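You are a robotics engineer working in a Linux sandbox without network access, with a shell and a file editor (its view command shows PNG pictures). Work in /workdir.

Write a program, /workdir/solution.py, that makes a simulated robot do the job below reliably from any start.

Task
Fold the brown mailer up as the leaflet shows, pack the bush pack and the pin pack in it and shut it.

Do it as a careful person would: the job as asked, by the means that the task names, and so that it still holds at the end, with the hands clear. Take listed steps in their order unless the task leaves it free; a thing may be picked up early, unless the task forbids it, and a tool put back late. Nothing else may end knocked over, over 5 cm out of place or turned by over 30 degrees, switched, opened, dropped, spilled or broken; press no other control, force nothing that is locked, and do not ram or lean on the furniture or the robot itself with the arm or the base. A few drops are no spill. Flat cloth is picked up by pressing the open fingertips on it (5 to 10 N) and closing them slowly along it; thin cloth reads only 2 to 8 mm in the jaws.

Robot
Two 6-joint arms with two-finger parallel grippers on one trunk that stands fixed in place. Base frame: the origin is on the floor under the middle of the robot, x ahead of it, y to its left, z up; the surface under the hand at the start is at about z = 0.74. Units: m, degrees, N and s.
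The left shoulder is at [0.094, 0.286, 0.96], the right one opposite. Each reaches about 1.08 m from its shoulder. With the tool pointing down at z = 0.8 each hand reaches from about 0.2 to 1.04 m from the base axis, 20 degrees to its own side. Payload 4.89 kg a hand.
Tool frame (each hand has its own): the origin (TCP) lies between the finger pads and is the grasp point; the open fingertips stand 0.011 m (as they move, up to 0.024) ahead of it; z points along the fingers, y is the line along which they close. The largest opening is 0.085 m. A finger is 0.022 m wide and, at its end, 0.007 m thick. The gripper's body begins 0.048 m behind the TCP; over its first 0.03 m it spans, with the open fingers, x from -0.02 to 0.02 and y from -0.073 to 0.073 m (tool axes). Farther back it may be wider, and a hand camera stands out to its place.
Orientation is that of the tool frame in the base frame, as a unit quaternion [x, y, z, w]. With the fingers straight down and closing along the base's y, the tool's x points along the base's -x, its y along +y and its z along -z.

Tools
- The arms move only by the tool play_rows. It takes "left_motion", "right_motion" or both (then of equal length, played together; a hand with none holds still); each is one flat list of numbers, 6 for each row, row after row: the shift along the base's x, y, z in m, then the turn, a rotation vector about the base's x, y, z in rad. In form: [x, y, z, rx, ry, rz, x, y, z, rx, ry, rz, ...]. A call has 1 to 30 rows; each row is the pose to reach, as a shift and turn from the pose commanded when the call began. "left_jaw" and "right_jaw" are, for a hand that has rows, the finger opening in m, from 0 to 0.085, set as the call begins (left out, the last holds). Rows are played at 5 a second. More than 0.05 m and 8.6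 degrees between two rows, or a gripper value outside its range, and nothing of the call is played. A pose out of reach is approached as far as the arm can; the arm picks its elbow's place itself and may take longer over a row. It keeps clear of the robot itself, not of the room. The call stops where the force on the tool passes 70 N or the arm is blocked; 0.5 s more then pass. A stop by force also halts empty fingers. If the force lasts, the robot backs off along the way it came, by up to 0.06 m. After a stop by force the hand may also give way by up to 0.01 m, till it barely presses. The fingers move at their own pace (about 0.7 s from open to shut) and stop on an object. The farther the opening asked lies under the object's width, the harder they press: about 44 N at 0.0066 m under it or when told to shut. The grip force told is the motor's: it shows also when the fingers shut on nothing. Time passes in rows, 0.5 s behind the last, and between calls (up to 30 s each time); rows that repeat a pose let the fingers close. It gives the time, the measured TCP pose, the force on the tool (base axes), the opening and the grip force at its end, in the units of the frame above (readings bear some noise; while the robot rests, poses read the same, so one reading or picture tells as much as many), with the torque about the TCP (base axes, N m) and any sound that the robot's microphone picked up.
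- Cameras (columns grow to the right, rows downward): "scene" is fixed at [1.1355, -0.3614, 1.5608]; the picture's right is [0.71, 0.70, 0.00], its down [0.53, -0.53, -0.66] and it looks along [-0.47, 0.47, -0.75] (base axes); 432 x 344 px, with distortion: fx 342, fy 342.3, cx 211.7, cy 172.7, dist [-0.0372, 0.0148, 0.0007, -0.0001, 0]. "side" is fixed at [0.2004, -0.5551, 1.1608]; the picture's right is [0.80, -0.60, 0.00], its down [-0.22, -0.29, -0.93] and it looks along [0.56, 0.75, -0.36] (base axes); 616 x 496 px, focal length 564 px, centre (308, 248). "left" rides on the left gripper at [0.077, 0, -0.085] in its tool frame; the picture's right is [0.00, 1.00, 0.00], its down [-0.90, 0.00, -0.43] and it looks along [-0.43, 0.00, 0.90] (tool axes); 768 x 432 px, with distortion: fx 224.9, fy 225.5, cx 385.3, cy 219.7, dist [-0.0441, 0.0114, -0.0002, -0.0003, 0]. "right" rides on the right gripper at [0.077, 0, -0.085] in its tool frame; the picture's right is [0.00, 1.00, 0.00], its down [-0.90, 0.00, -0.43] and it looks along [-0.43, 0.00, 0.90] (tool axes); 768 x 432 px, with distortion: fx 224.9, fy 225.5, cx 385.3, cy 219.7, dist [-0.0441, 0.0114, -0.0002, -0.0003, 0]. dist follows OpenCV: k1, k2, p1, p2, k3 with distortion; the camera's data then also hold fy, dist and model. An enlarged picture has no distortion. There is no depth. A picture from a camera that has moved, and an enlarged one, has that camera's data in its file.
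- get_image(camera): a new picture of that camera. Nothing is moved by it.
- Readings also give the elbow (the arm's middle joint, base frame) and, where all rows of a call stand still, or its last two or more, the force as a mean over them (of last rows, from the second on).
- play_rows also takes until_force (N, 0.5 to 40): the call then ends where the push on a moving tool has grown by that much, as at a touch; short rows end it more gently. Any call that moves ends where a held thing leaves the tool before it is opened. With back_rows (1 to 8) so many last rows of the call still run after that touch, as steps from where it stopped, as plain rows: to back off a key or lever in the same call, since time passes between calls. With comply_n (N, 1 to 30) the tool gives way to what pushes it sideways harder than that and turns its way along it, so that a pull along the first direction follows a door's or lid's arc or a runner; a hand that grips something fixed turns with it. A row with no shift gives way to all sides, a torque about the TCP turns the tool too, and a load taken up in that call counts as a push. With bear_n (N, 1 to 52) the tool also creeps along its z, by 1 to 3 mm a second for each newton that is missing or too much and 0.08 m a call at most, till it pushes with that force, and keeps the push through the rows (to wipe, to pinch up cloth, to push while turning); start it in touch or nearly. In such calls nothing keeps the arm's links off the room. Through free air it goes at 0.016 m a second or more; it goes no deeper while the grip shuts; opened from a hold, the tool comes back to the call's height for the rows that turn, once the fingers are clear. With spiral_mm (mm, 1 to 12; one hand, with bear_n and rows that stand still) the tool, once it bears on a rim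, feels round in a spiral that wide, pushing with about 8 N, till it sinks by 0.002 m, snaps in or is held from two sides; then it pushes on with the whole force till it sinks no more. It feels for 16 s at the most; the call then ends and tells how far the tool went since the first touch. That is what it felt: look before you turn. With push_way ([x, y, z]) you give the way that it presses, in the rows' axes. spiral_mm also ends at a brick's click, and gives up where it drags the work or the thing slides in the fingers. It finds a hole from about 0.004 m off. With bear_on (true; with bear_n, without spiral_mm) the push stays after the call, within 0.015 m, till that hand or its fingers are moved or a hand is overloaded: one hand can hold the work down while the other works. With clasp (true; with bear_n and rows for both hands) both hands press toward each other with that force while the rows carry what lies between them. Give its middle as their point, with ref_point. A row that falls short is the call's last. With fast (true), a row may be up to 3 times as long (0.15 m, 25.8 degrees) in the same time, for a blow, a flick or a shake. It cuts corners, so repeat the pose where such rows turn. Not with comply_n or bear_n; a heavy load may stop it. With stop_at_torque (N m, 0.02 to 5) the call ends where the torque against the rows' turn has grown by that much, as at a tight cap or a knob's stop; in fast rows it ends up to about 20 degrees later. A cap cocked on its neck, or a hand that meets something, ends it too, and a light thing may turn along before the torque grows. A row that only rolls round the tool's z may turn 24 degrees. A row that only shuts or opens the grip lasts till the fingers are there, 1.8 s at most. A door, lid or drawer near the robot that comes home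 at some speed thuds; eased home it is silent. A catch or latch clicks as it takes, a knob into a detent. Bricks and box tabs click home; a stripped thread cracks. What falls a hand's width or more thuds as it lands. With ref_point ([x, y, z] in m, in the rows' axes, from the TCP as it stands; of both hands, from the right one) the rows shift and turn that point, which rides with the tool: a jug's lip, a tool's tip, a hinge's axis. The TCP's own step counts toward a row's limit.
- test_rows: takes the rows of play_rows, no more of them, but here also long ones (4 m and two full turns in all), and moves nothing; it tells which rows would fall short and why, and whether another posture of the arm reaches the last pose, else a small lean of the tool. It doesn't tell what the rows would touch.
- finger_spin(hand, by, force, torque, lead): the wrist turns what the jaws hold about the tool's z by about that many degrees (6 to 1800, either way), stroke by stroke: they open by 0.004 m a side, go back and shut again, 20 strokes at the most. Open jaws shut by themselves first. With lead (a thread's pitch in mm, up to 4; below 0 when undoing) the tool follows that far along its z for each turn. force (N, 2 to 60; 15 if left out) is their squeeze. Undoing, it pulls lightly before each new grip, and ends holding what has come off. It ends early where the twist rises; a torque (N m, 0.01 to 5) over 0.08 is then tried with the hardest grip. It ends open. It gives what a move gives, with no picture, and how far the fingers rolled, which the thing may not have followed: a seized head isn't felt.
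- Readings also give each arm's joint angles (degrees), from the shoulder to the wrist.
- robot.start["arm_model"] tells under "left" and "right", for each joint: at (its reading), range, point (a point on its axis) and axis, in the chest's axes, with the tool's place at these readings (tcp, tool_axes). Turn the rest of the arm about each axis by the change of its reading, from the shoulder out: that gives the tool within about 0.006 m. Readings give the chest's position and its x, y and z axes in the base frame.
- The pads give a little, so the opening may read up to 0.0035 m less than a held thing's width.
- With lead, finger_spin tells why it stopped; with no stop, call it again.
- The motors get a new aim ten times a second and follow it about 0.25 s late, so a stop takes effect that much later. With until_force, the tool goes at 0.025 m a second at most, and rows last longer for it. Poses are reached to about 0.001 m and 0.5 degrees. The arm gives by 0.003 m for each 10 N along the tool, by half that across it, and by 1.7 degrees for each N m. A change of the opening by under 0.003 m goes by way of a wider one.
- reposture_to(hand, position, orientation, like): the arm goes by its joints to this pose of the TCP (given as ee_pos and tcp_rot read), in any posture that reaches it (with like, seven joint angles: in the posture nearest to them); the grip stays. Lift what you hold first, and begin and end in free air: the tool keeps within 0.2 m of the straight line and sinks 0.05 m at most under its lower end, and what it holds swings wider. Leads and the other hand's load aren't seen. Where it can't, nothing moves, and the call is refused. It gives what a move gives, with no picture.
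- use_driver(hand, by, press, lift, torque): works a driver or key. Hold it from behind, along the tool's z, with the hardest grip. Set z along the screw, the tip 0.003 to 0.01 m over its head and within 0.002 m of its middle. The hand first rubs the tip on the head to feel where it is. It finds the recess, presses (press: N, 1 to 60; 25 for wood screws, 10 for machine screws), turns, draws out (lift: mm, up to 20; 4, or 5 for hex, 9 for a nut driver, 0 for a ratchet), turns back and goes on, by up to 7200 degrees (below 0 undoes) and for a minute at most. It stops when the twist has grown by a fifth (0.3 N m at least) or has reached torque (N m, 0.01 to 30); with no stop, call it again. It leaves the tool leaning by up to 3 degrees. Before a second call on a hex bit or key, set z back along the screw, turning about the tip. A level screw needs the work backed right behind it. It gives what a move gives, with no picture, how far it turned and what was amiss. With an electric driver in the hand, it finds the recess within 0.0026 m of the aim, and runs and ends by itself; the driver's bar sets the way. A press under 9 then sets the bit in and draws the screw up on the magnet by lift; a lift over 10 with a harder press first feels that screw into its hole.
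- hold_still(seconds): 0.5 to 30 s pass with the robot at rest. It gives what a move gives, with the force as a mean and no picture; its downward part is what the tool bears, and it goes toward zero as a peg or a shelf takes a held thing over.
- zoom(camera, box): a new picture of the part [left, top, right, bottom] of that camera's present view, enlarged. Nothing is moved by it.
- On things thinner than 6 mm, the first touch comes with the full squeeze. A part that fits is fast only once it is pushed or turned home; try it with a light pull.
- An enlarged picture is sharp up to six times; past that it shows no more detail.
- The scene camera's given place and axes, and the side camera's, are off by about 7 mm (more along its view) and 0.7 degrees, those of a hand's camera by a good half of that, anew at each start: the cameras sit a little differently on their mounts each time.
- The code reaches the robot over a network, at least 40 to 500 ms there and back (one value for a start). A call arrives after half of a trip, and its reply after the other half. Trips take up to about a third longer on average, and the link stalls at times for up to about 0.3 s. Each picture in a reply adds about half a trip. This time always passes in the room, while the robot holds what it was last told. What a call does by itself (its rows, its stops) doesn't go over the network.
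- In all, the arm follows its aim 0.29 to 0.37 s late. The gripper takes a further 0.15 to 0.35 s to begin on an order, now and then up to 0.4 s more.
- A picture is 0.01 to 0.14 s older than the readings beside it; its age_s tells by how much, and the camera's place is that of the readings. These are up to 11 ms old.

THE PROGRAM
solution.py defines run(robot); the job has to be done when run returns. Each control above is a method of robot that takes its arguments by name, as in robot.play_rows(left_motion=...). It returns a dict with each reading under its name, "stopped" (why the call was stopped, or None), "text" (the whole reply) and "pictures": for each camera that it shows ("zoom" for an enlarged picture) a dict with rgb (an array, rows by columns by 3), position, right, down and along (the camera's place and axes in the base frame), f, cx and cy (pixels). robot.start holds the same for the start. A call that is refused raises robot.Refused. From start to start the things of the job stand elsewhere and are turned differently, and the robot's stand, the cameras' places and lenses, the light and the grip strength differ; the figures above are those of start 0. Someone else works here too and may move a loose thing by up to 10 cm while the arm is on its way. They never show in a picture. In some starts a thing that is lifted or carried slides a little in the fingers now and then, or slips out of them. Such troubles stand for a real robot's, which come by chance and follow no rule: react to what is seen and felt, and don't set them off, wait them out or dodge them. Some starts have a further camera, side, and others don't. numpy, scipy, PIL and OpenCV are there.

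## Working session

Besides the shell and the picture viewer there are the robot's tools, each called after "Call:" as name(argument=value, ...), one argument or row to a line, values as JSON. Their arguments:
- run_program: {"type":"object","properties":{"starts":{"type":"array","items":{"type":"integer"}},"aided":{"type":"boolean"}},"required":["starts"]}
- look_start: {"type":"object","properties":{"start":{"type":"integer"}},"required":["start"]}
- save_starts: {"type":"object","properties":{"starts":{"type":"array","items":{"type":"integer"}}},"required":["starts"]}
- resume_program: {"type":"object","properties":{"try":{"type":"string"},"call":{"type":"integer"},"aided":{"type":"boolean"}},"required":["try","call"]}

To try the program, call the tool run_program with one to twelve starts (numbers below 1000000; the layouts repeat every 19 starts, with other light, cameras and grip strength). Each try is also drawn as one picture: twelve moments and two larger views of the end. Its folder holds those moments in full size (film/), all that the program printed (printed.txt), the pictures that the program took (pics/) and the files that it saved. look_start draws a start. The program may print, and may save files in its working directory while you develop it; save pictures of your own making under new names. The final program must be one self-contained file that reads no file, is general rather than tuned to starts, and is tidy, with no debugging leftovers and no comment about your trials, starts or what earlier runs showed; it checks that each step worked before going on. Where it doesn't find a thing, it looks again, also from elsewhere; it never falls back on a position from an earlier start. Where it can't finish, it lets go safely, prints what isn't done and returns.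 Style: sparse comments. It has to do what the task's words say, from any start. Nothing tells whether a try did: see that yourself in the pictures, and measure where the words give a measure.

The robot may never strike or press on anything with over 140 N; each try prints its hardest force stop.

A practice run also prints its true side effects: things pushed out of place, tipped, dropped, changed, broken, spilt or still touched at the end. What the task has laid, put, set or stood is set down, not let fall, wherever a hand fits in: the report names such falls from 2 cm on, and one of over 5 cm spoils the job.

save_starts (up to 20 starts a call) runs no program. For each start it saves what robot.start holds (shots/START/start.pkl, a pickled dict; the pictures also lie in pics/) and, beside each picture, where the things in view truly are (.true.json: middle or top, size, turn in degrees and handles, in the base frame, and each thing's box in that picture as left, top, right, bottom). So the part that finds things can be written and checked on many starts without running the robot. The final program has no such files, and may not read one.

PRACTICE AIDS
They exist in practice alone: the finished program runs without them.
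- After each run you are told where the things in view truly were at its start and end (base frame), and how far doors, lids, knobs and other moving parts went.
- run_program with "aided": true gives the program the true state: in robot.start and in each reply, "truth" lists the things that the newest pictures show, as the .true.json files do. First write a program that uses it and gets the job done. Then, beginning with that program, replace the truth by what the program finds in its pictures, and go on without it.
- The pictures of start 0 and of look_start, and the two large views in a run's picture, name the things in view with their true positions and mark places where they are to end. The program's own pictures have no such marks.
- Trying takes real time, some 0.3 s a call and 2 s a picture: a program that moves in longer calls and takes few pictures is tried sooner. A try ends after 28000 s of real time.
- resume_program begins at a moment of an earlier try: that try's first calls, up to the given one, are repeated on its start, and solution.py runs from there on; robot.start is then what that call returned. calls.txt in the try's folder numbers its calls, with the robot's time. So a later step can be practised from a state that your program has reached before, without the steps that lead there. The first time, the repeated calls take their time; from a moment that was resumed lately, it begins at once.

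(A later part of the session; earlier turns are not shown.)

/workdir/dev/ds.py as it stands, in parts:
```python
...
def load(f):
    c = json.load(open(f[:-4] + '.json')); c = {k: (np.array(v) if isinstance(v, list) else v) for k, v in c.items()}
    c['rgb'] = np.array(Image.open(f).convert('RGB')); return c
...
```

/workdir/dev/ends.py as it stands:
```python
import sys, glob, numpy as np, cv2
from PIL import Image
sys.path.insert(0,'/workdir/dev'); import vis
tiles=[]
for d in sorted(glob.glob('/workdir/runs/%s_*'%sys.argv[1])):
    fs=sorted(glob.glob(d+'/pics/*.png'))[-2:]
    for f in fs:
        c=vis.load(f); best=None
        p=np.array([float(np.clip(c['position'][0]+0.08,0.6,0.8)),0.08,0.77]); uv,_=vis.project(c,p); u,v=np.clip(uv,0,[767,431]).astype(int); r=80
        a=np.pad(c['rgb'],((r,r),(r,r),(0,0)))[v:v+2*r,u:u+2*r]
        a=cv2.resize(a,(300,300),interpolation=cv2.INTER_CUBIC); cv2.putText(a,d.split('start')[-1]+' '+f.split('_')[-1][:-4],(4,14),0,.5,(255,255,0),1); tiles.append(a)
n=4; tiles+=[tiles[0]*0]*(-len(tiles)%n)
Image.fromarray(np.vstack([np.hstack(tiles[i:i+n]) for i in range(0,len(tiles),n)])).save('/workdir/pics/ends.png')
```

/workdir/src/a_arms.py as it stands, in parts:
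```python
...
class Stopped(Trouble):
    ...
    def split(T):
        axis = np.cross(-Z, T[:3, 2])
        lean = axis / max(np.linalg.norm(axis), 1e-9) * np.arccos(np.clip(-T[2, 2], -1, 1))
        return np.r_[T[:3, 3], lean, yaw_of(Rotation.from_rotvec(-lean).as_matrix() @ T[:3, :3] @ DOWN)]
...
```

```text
truly, at the start (base frame, m): brown mailer middle [0.804, 0.004, 0.741], turned 178.0 degrees; bush pack middle [0.667, 0.22, 0.748], turned 46.0 degrees; brown mailer inside top [0.803, 0.0, 0.743], turned 178.0 degrees; pin pack middle [0.637, -0.276, 0.748], turned -24.0 degrees; brown mailer right front ear middle [0.699, 0.088, 0.741], turned to -0.0 degrees (shut 90.0, open 0.0); brown mailer right lid wing middle [0.7, -0.152, 0.741], turned to 0.0 degrees (shut 90.0, open 0.0); brown mailer right inner wall middle [0.622, 0.011, 0.741], turned to -0.0 degrees (shut 90.0, open 0.0); brown mailer right wall top middle [0.654, 0.01, 0.741], turned to -0.0 degrees (shut 90.0, open 0.0); brown mailer right outer wall middle [0.686, 0.009, 0.741], turned to -0.0 degrees (shut 90.0, open 0.0); brown mailer right back ear middle [0.693, -0.071, 0.741], turned to 0.0 degrees (shut 90.0, open 0.0); brown mailer front wall middle [0.807, 0.085, 0.741], turned to 0.0 degrees (shut 90.0, open 0.0); brown mailer tuck flap middle [0.795, -0.23, 0.741], turned to -0.0 degrees (shut 90.0, open 0.0); brown mailer lid middle [0.798, -0.155, 0.741], turned to -0.0 degrees (shut 90.0, open 0.0)
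truly, at the end (base frame, m): brown mailer middle [0.659, 0.078, 0.741], turned -89.0 degrees; bush pack middle [0.664, 0.078, 0.751], turned 1.0 degrees; brown mailer inside top [0.663, 0.078, 0.743], turned -89.0 degrees; pin pack middle [0.66, 0.076, 0.767], turned -89.0 degrees; brown mailer left wall top middle [0.658, 0.163, 0.799], turned to 91.0 degrees (shut 90.0, open 0.0); brown mailer left front ear middle [0.629, 0.163, 0.769], turned to 89.4 degrees (shut 90.0, open 0.0); brown mailer left outer wall middle [0.658, 0.166, 0.771], turned to 89.5 degrees (shut 90.0, open 0.0); brown mailer left inner wall middle [0.658, 0.159, 0.771], turned to 88.3 degrees (shut 90.0, open 0.0); brown mailer left lid wing middle [0.66, 0.154, 0.776], turned to 91.8 degrees (shut 90.0, open 0.0); brown mailer left back ear middle [0.687, 0.163, 0.769], turned to 89.4 degrees (shut 90.0, open 0.0); brown mailer lid middle [0.66, 0.078, 0.797], turned to 91.9 degrees (shut 90.0, open 0.0); brown mailer front wall middle [0.608, 0.077, 0.77], turned to 89.7 degrees (shut 90.0, open 0.0); brown mailer tuck flap middle [0.611, 0.077, 0.769], turned to 87.6 degrees (shut 90.0, open 0.0); brown mailer back wall middle [0.71, 0.078, 0.771], turned to 90.8 degrees (shut 90.0, open 0.0)
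truly, parts that move: brown mailer right front ear turns from 90 (shut) to 0 (open) degrees: -0 at the start, -48.6 to 155.8 on the way, 89.4 at the end; brown mailer right lid wing turns from 90 (shut) to 0 (open) degrees: 0 at the start, 0 to 159.1 on the way, 92.6 at the end; brown mailer right inner wall turns from 90 (shut) to 0 (open) degrees: -0 at the start, -0 to 109.7 on the way, 88.3 at the end; brown mailer right wall top turns from 90 (shut) to 0 (open) degrees: -0 at the start, -0.1 to 99.3 on the way, 91 at the end; brown mailer right outer wall turns from 90 (shut) to 0 (open) degrees: -0 at the start, -0 to 90.4 on the way, 89.5 at the end; brown mailer right back ear turns from 90 (shut) to 0 (open) degrees: 0 at the start, -54.9 to 151.3 on the way, 89.4 at the end; brown mailer front wall turns from 90 (shut) to 0 (open) degrees: 0 at the start, 0 to 153.9 on the way, 89.7 at the end; brown mailer tuck flap turns from 90 (shut) to 0 (open) degrees: -0 at the start, -4.7 to 119.9 on the way, 87.6 at the end

start 57701: the program ran to its end; ended at 860 s after 353 calls; force stops 0; side effects: none; picture: runs/050_start57701/film.png
truly, at the start (base frame, m): brown mailer middle [0.775, -0.006, 0.741], turned -136.0 degrees; bush pack middle [0.715, 0.271, 0.748], turned -121.0 degrees; brown mailer inside top [0.778, -0.009, 0.743], turned -136.0 degrees; pin pack middle [0.652, -0.246, 0.748], turned 97.0 degrees; brown mailer right inner wall middle [0.644, -0.131, 0.741], turned to 0.0 degrees (shut 90.0, open 0.0); brown mailer right wall top middle [0.667, -0.11, 0.741], turned to -0.0 degrees (shut 90.0, open 0.0); brown mailer right outer wall middle [0.69, -0.087, 0.741], turned to -0.0 degrees (shut 90.0, open 0.0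); brown mailer right front ear middle [0.643, -0.023, 0.741], turned to -0.0 degrees (shut 90.0, open 0.0); brown mailer right back ear middle [0.753, -0.137, 0.741], turned to 0.0 degrees (shut 90.0, open 0.0); brown mailer front wall middle [0.72, 0.052, 0.741], turned to 0.0 degrees (shut 90.0, open 0.0); brown mailer left front ear middle [0.798, 0.126, 0.741], turned to -0.0 degrees (shut 90.0, open 0.0); brown mailer right lid wing middle [0.815, -0.189, 0.741], turned to 0.0 degrees (shut 90.0, open 0.0); brown mailer back wall middle [0.831, -0.064, 0.741], turned to -0.0 degrees (shut 90.0, open 0.0)
truly, at the end (base frame, m): brown mailer middle [0.708, 0.077, 0.741], turned -90.0 degrees; bush pack middle [0.713, 0.078, 0.751], turned -180.0 degrees; brown mailer inside top [0.712, 0.077, 0.743], turned -90.0 degrees; pin pack middle [0.71, 0.077, 0.767], turned 90.0 degrees; brown mailer left wall top middle [0.709, 0.163, 0.799], turned to 92.3 degrees (shut 90.0, open 0.0); brown mailer left front ear middle [0.68, 0.163, 0.769], turned to 89.4 degrees (shut 90.0, open 0.0); brown mailer left outer wall middle [0.709, 0.166, 0.771], turned to 89.5 degrees (shut 90.0, open 0.0); brown mailer left inner wall middle [0.709, 0.159, 0.771], turned to 87.0 degrees (shut 90.0, open 0.0); brown mailer left lid wing middle [0.71, 0.153, 0.776], turned to 94.6 degrees (shut 90.0, open 0.0); brown mailer left back ear middle [0.737, 0.162, 0.769], turned to 89.4 degrees (shut 90.0, open 0.0); brown mailer front wall middle [0.657, 0.078, 0.77], turned to 89.9 degrees (shut 90.0, open 0.0); brown mailer lid middle [0.709, 0.077, 0.797], turned to 92.1 degrees (shut 90.0, open 0.0); brown mailer tuck flap middle [0.66, 0.078, 0.769], turned to 87.4 degrees (shut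 90.0, open 0.0)
truly, parts that move: brown mailer right inner wall turns from 90 (shut) to 0 (open) degrees: 0 at the start, -0.1 to 109.2 on the way, 89.2 at the end; brown mailer right wall top turns from 90 (shut) to 0 (open) degrees: -0 at the start, -0.2 to 99.3 on the way, 90 at the end; brown mailer right outer wall turns from 90 (shut) to 0 (open) degrees: -0 at the start, -0 to 90.4 on the way, 89.5 at the end; brown mailer right front ear turns from 90 (shut) to 0 (open) degrees: -0 at the start, -39 to 155.7 on the way, 89.4 at the end; brown mailer right back ear turns from 90 (shut) to 0 (open) degrees: 0 at the start, -61.5 to 150 on the way, 89.4 at the end; brown mailer front wall turns from 90 (shut) to 0 (open) degrees: 0 at the start, 0 to 151.3 on the way, 89.9 at the end; brown mailer left front ear turns from 90 (shut) to 0 (open) degrees: -0 at the start, -39 to 155.4 on the way, 89.4 at the end; brown mailer right lid wing turns from 90 (shut) to 0 (open) degrees: 0 at the start, 0 to 163 on the way, 94.1 at the end
```

```bash
cd /workdir; for d in runs/049_* runs/050_*; do echo "$d: printed $(cat $d/printed.txt | wc -c) $(cmp $d/solution.py solution.py && echo same)"; done; sed -i "s/sorted(glob.glob('\/workdir\/runs\/%s_\*'%sys.argv\[1\]))/sum([sorted(glob.glob('\/workdir\/runs\/%s_*'%k)) for k in sys.argv[1:]],[])/; s/n=4;/n=6;/; s/(300,300)/(220,220)/" dev/ends.py; python3 dev/ends.py 049 050; grep -nE "open\(|truth|pickle|json|print\(" solution.py; python3 - <<'EOF'
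import ast,re
s=open('/workdir/solution.py').read(); t=ast.parse(s)
names=[n.name for n in ast.walk(t) if isinstance(n,(ast.FunctionDef,ast.ClassDef))]+[x.id for n in t.body if isinstance(n,ast.Assign) for x in ast.walk(n.targets[0]) if isinstance(x,ast.Name)]
print('unused:',[n for n in names if len(re.findall(r'\b%s\b'%n,s))<2])
EOF
head -3 runs/050_start85178/calls.txt; grep -v -E 'play_rows$|get_image$|hold_still$' runs/04[89]_*/calls.txt runs/050_*/calls.txt | head
```

```text
runs/049_start137560: printed 0 same
runs/049_start90217: printed 0 same
runs/050_start139506: printed 0 same
runs/050_start404710: printed 0 same
runs/050_start430658: printed 0 same
runs/050_start516463: printed 0 same
runs/050_start57701: printed 0 same
runs/050_start63760: printed 0 same
runs/050_start638547: printed 0 same
runs/050_start692183: printed 0 same
runs/050_start848461: printed 0 same
runs/050_start85178: printed 0 same
runs/050_start938422: printed 0 same
1237:        print('Not done: %s (%s).' % (', '.join(name for name, _ in steps), trouble))
1242:            print('The %s hand could not draw back (%s).' % (hand, trouble))
unused: ['run']
1 2.4 s play_rows
2 2.5 s get_image
3 2.9 s get_image
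```

View /workdir/pics/ends.png

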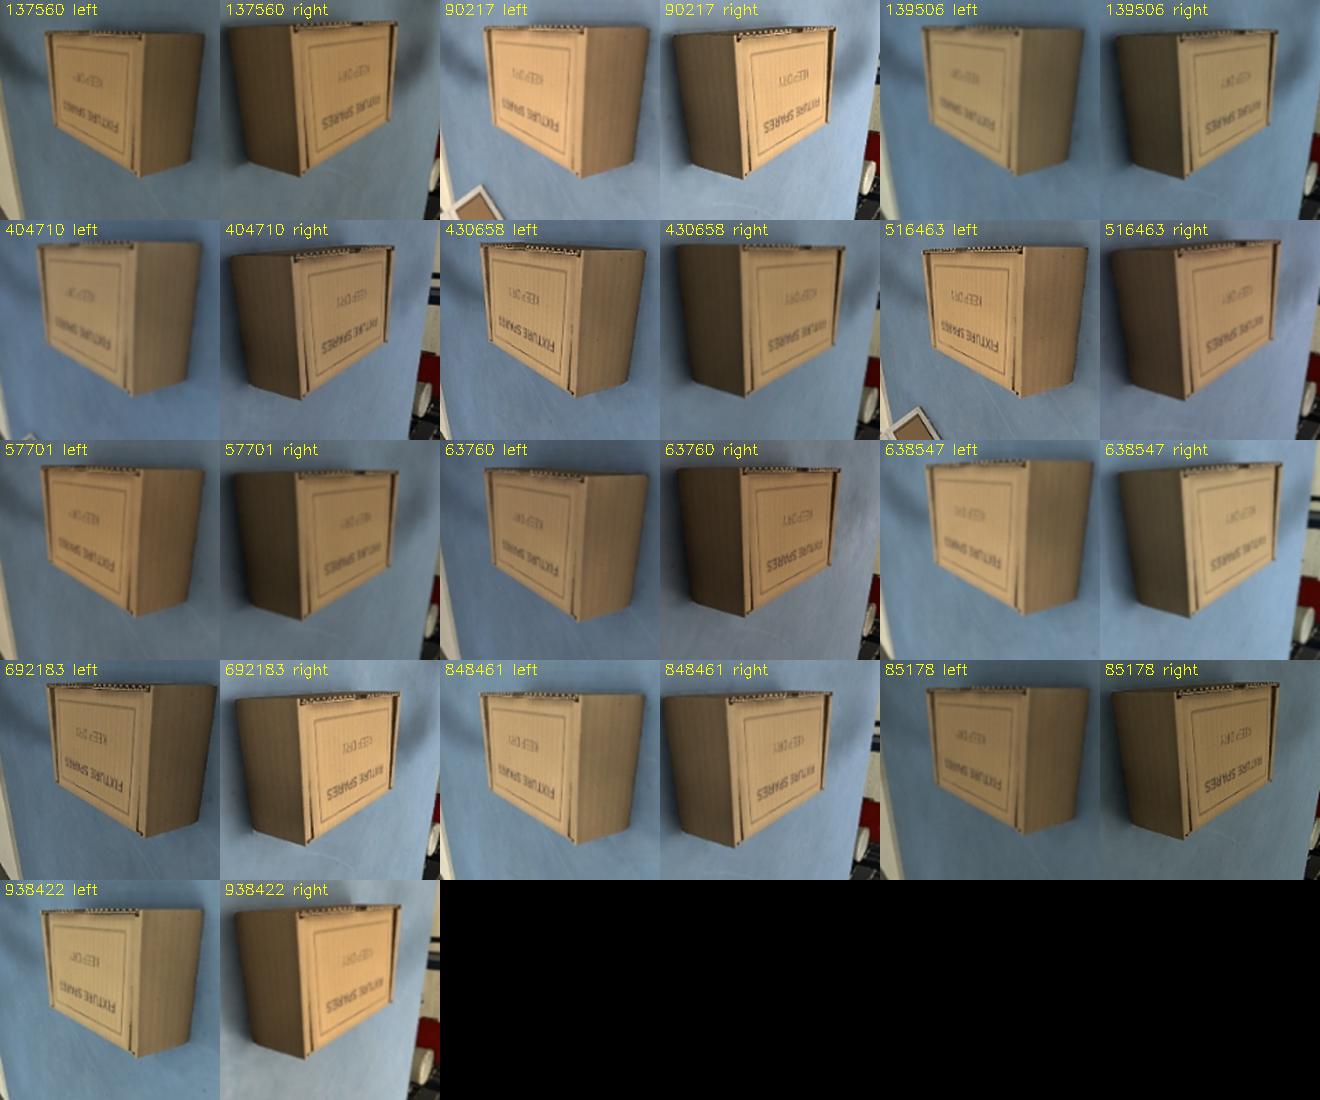

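```bash
cd /workdir; python3 - <<'EOF'
import glob,json,re,numpy as np
for d in sorted(glob.glob('runs/048_*')+glob.glob('runs/049_*')+glob.glob('runs/050_*')):
    o=[]; fs=sorted(glob.glob(d+'/pics/*.json')); n=len(fs); side=0
    for i,f in enumerate(fs):
        c=json.load(open(f))
        if 'position' not in c: continue
        p=c['position']; a=np.array(c['along'])
        if p[2]<0.915 and abs(a[2]+0.9)<0.02: o.append('%s%s(%.2f,%.2f)'%('*' if i>n*0.6 else '',f.split('_')[-1][0],p[0],p[1]))
        elif 0.925<p[2]<0.955 and i>n*0.8: side+=1
    print(d[5:],'side looks',side//2,' '.join(o))
EOF
for d in runs/0[0-3]*_start* runs/04[3-7]_start*; do [ -f $d/log.txt ] || echo -n "${d#runs/} "; done; echo; ls runs | grep -E '^03[4-8]' | tr '\n' ' '
```

```text
048_start15031 side looks 1 r(0.75,-0.25) l(0.66,0.19) *l(0.70,0.26) *r(0.78,-0.31)
048_start163552 side looks 1 r(0.69,-0.18) l(0.64,0.53) *l(0.62,0.55) *l(0.57,0.36) *r(0.77,-0.33)
048_start238917 side looks 1 l(0.68,0.14) *l(0.76,0.30) *r(0.79,-0.53)
048_start305664 side looks 1 l(0.68,0.14) *l(0.76,0.30) *r(0.79,-0.54)
048_start417230 side looks 1 r(0.63,-0.02) *l(0.65,0.54) *l(0.63,0.52) *r(0.77,-0.34)
048_start526781 side looks 1 r(0.75,-0.20) l(0.66,0.25) l(0.60,0.24) *l(0.70,0.31) *l(0.58,0.26) *r(0.75,-0.37) *r(0.72,-0.29)
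048_start643095 side looks 1 r(0.76,-0.25) l(0.66,0.19) *l(0.70,0.26) *r(0.79,-0.27)
048_start72408 side looks 1 r(0.71,-0.25) l(0.75,0.33) *l(0.75,0.35) *r(0.72,-0.32)
048_start758426 side looks 1 r(0.63,-0.28) *l(0.70,0.32) *r(0.66,-0.36)
048_start881379 side looks 1 r(0.72,-0.21) *l(0.77,0.49) *r(0.74,-0.30)
049_start137560 side looks 1 r(0.69,-0.18) l(0.64,0.53) *l(0.64,0.58) *r(0.77,-0.33)
049_start90217 side looks 1 r(0.67,-0.33) l(0.84,0.20) *l(0.82,0.23) *r(0.75,-0.46)
050_start139506 side looks 1 r(0.69,-0.33) *l(0.74,0.42) *r(0.69,-0.35)
050_start404710 side looks 1 r(0.61,-0.45) r(0.58,-0.38) l(0.64,0.32) *l(0.66,0.36) *r(0.63,-0.51)
050_start430658 side looks 1 *l(0.83,0.35) *r(0.66,-0.33)
050_start516463 side looks 1 r(0.67,-0.33) l(0.84,0.21) *l(0.82,0.23) *r(0.75,-0.46)
050_start57701 side looks 1 r(0.64,-0.17) l(0.68,0.20) *l(0.68,0.27) *r(0.71,-0.34)
050_start63760 side looks 2 r(0.73,-0.25) *l(0.82,0.31) *r(0.79,-0.34)
050_start638547 side looks 1 l(0.86,0.18) *l(0.84,0.27) *l(0.77,0.31) *r(0.85,-0.59)
050_start692183 side looks 1 r(0.67,-0.23) l(0.74,0.36) *l(0.74,0.38) *r(0.77,-0.32)
050_start848461 side looks 1 r(0.57,-0.25) l(0.61,0.16) *l(0.68,0.32) *r(0.70,-0.38)
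050_start85178 side looks 1 r(0.62,-0.07) l(0.80,0.35) *l(0.82,0.38) *r(0.77,-0.34)
050_start938422 side looks 1 r(0.75,-0.31) l(0.70,0.14) *l(0.74,0.27) *r(0.77,-0.38) *r(0.84,-0.37)
002_start0 003_start8 004_start9 005_start9 006_start9 007_start9 008_start9 009_start8 010_start8 011_start8 012_start8 013_start14 014_start8 015_start8 016_start8 017_start8 018_start8 019_start8 020_start8 021_start8 022_start8 023_start8 024_start8 025_start8 026_start8 029_start5 030_start5 
034_start234 035_start234 036_start234 037_start247 037_start248 037_start249 037_start252 037_start253 037_start255 037_start256 037_start258 037_start261 037_start264 037_start265 038_start253 
```

```bash
cd /workdir; tail -62 runs/050_start63760/calls.txt | awk '{printf "%s:%s ", $1, substr($4,1,1)} END{print ""}'; python3 dev/vis.py 4 380 $(ls runs/050_start63760/pics/*.png | tail -8) >/dev/null; cp pics/s.png pics/s1.png; ls runs/050_start63760/pics/*.png | tail -8 | xargs -n1 basename | tr '\n' ' '; python3 - <<'EOF'
import glob,json,numpy as np
for s in ['048_start163552','048_start417230','048_start526781','050_start404710','050_start638547','050_start938422']:
    d='runs/'+s; calls=[l.split() for l in open(d+'/calls.txt')]; gi=[int(c[0]) for c in calls if c[-1]=='get_image']
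    fs=sorted(f for f in glob.glob(d+'/pics/*.json') if not f.split('/')[-1].startswith('000')); o=[]
    for f,n in zip(fs,gi):
        c=json.load(open(f)); p=c['position']
        if p[2]<0.915 and abs(c['along'][2]+0.9)<0.02:
            nxt=min([g for g in gi if g>n]+[9999]); o.append('%s@%d+%d'%(f.split('_')[-1][0],n,nxt-n))
    print('\n',s,len(fs),len(gi),' '.join(o),end='')
EOF
```

```text
290:p 291:p 292:p 293:p 294:p 295:p 296:p 297:g 298:p 299:p 300:p 301:p 302:p 303:p 304:p 305:p 306:p 307:p 308:p 309:p 310:p 311:p 312:p 313:p 314:p 315:p 316:g 317:g 318:p 319:p 320:p 321:p 322:p 323:p 324:p 325:p 326:p 327:p 328:p 329:p 330:p 331:p 332:p 333:p 334:p 335:p 336:p 337:p 338:p 339:p 340:p 341:p 342:g 343:g 344:p 345:p 346:p 347:p 348:p 349:p 350:p 351:p 
323_right.png 336_left.png 337_right.png 346_left.png 366_left.png 367_right.png 394_left.png 395_right.png 
 048_start163552 71 71 r@23+10 l@38+10 l@281+9 l@302+12 r@320+12
 048_start417230 59 59 r@23+10 l@237+9 l@258+12 r@276+12
 048_start526781 76 76 r@23+10 l@38+4 l@44+10 l@272+9 l@293+12 r@311+9 r@332+12
 050_start404710 66 66 r@23+4 r@29+10 l@44+10 l@292+12 r@310+12
 050_start638547 58 58 l@26+10 l@252+4 l@258+12 r@276+12
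 050_start938422 62 62 r@23+10 l@38+10 l@271+12 r@289+4 r@295+12
```

View /workdir/pics/s1.png

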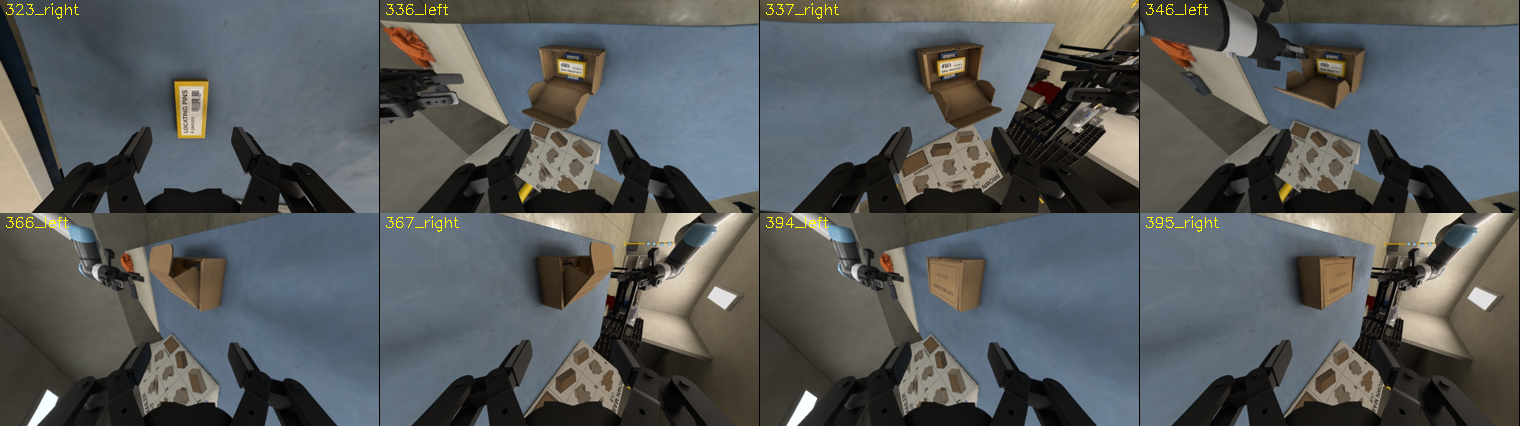

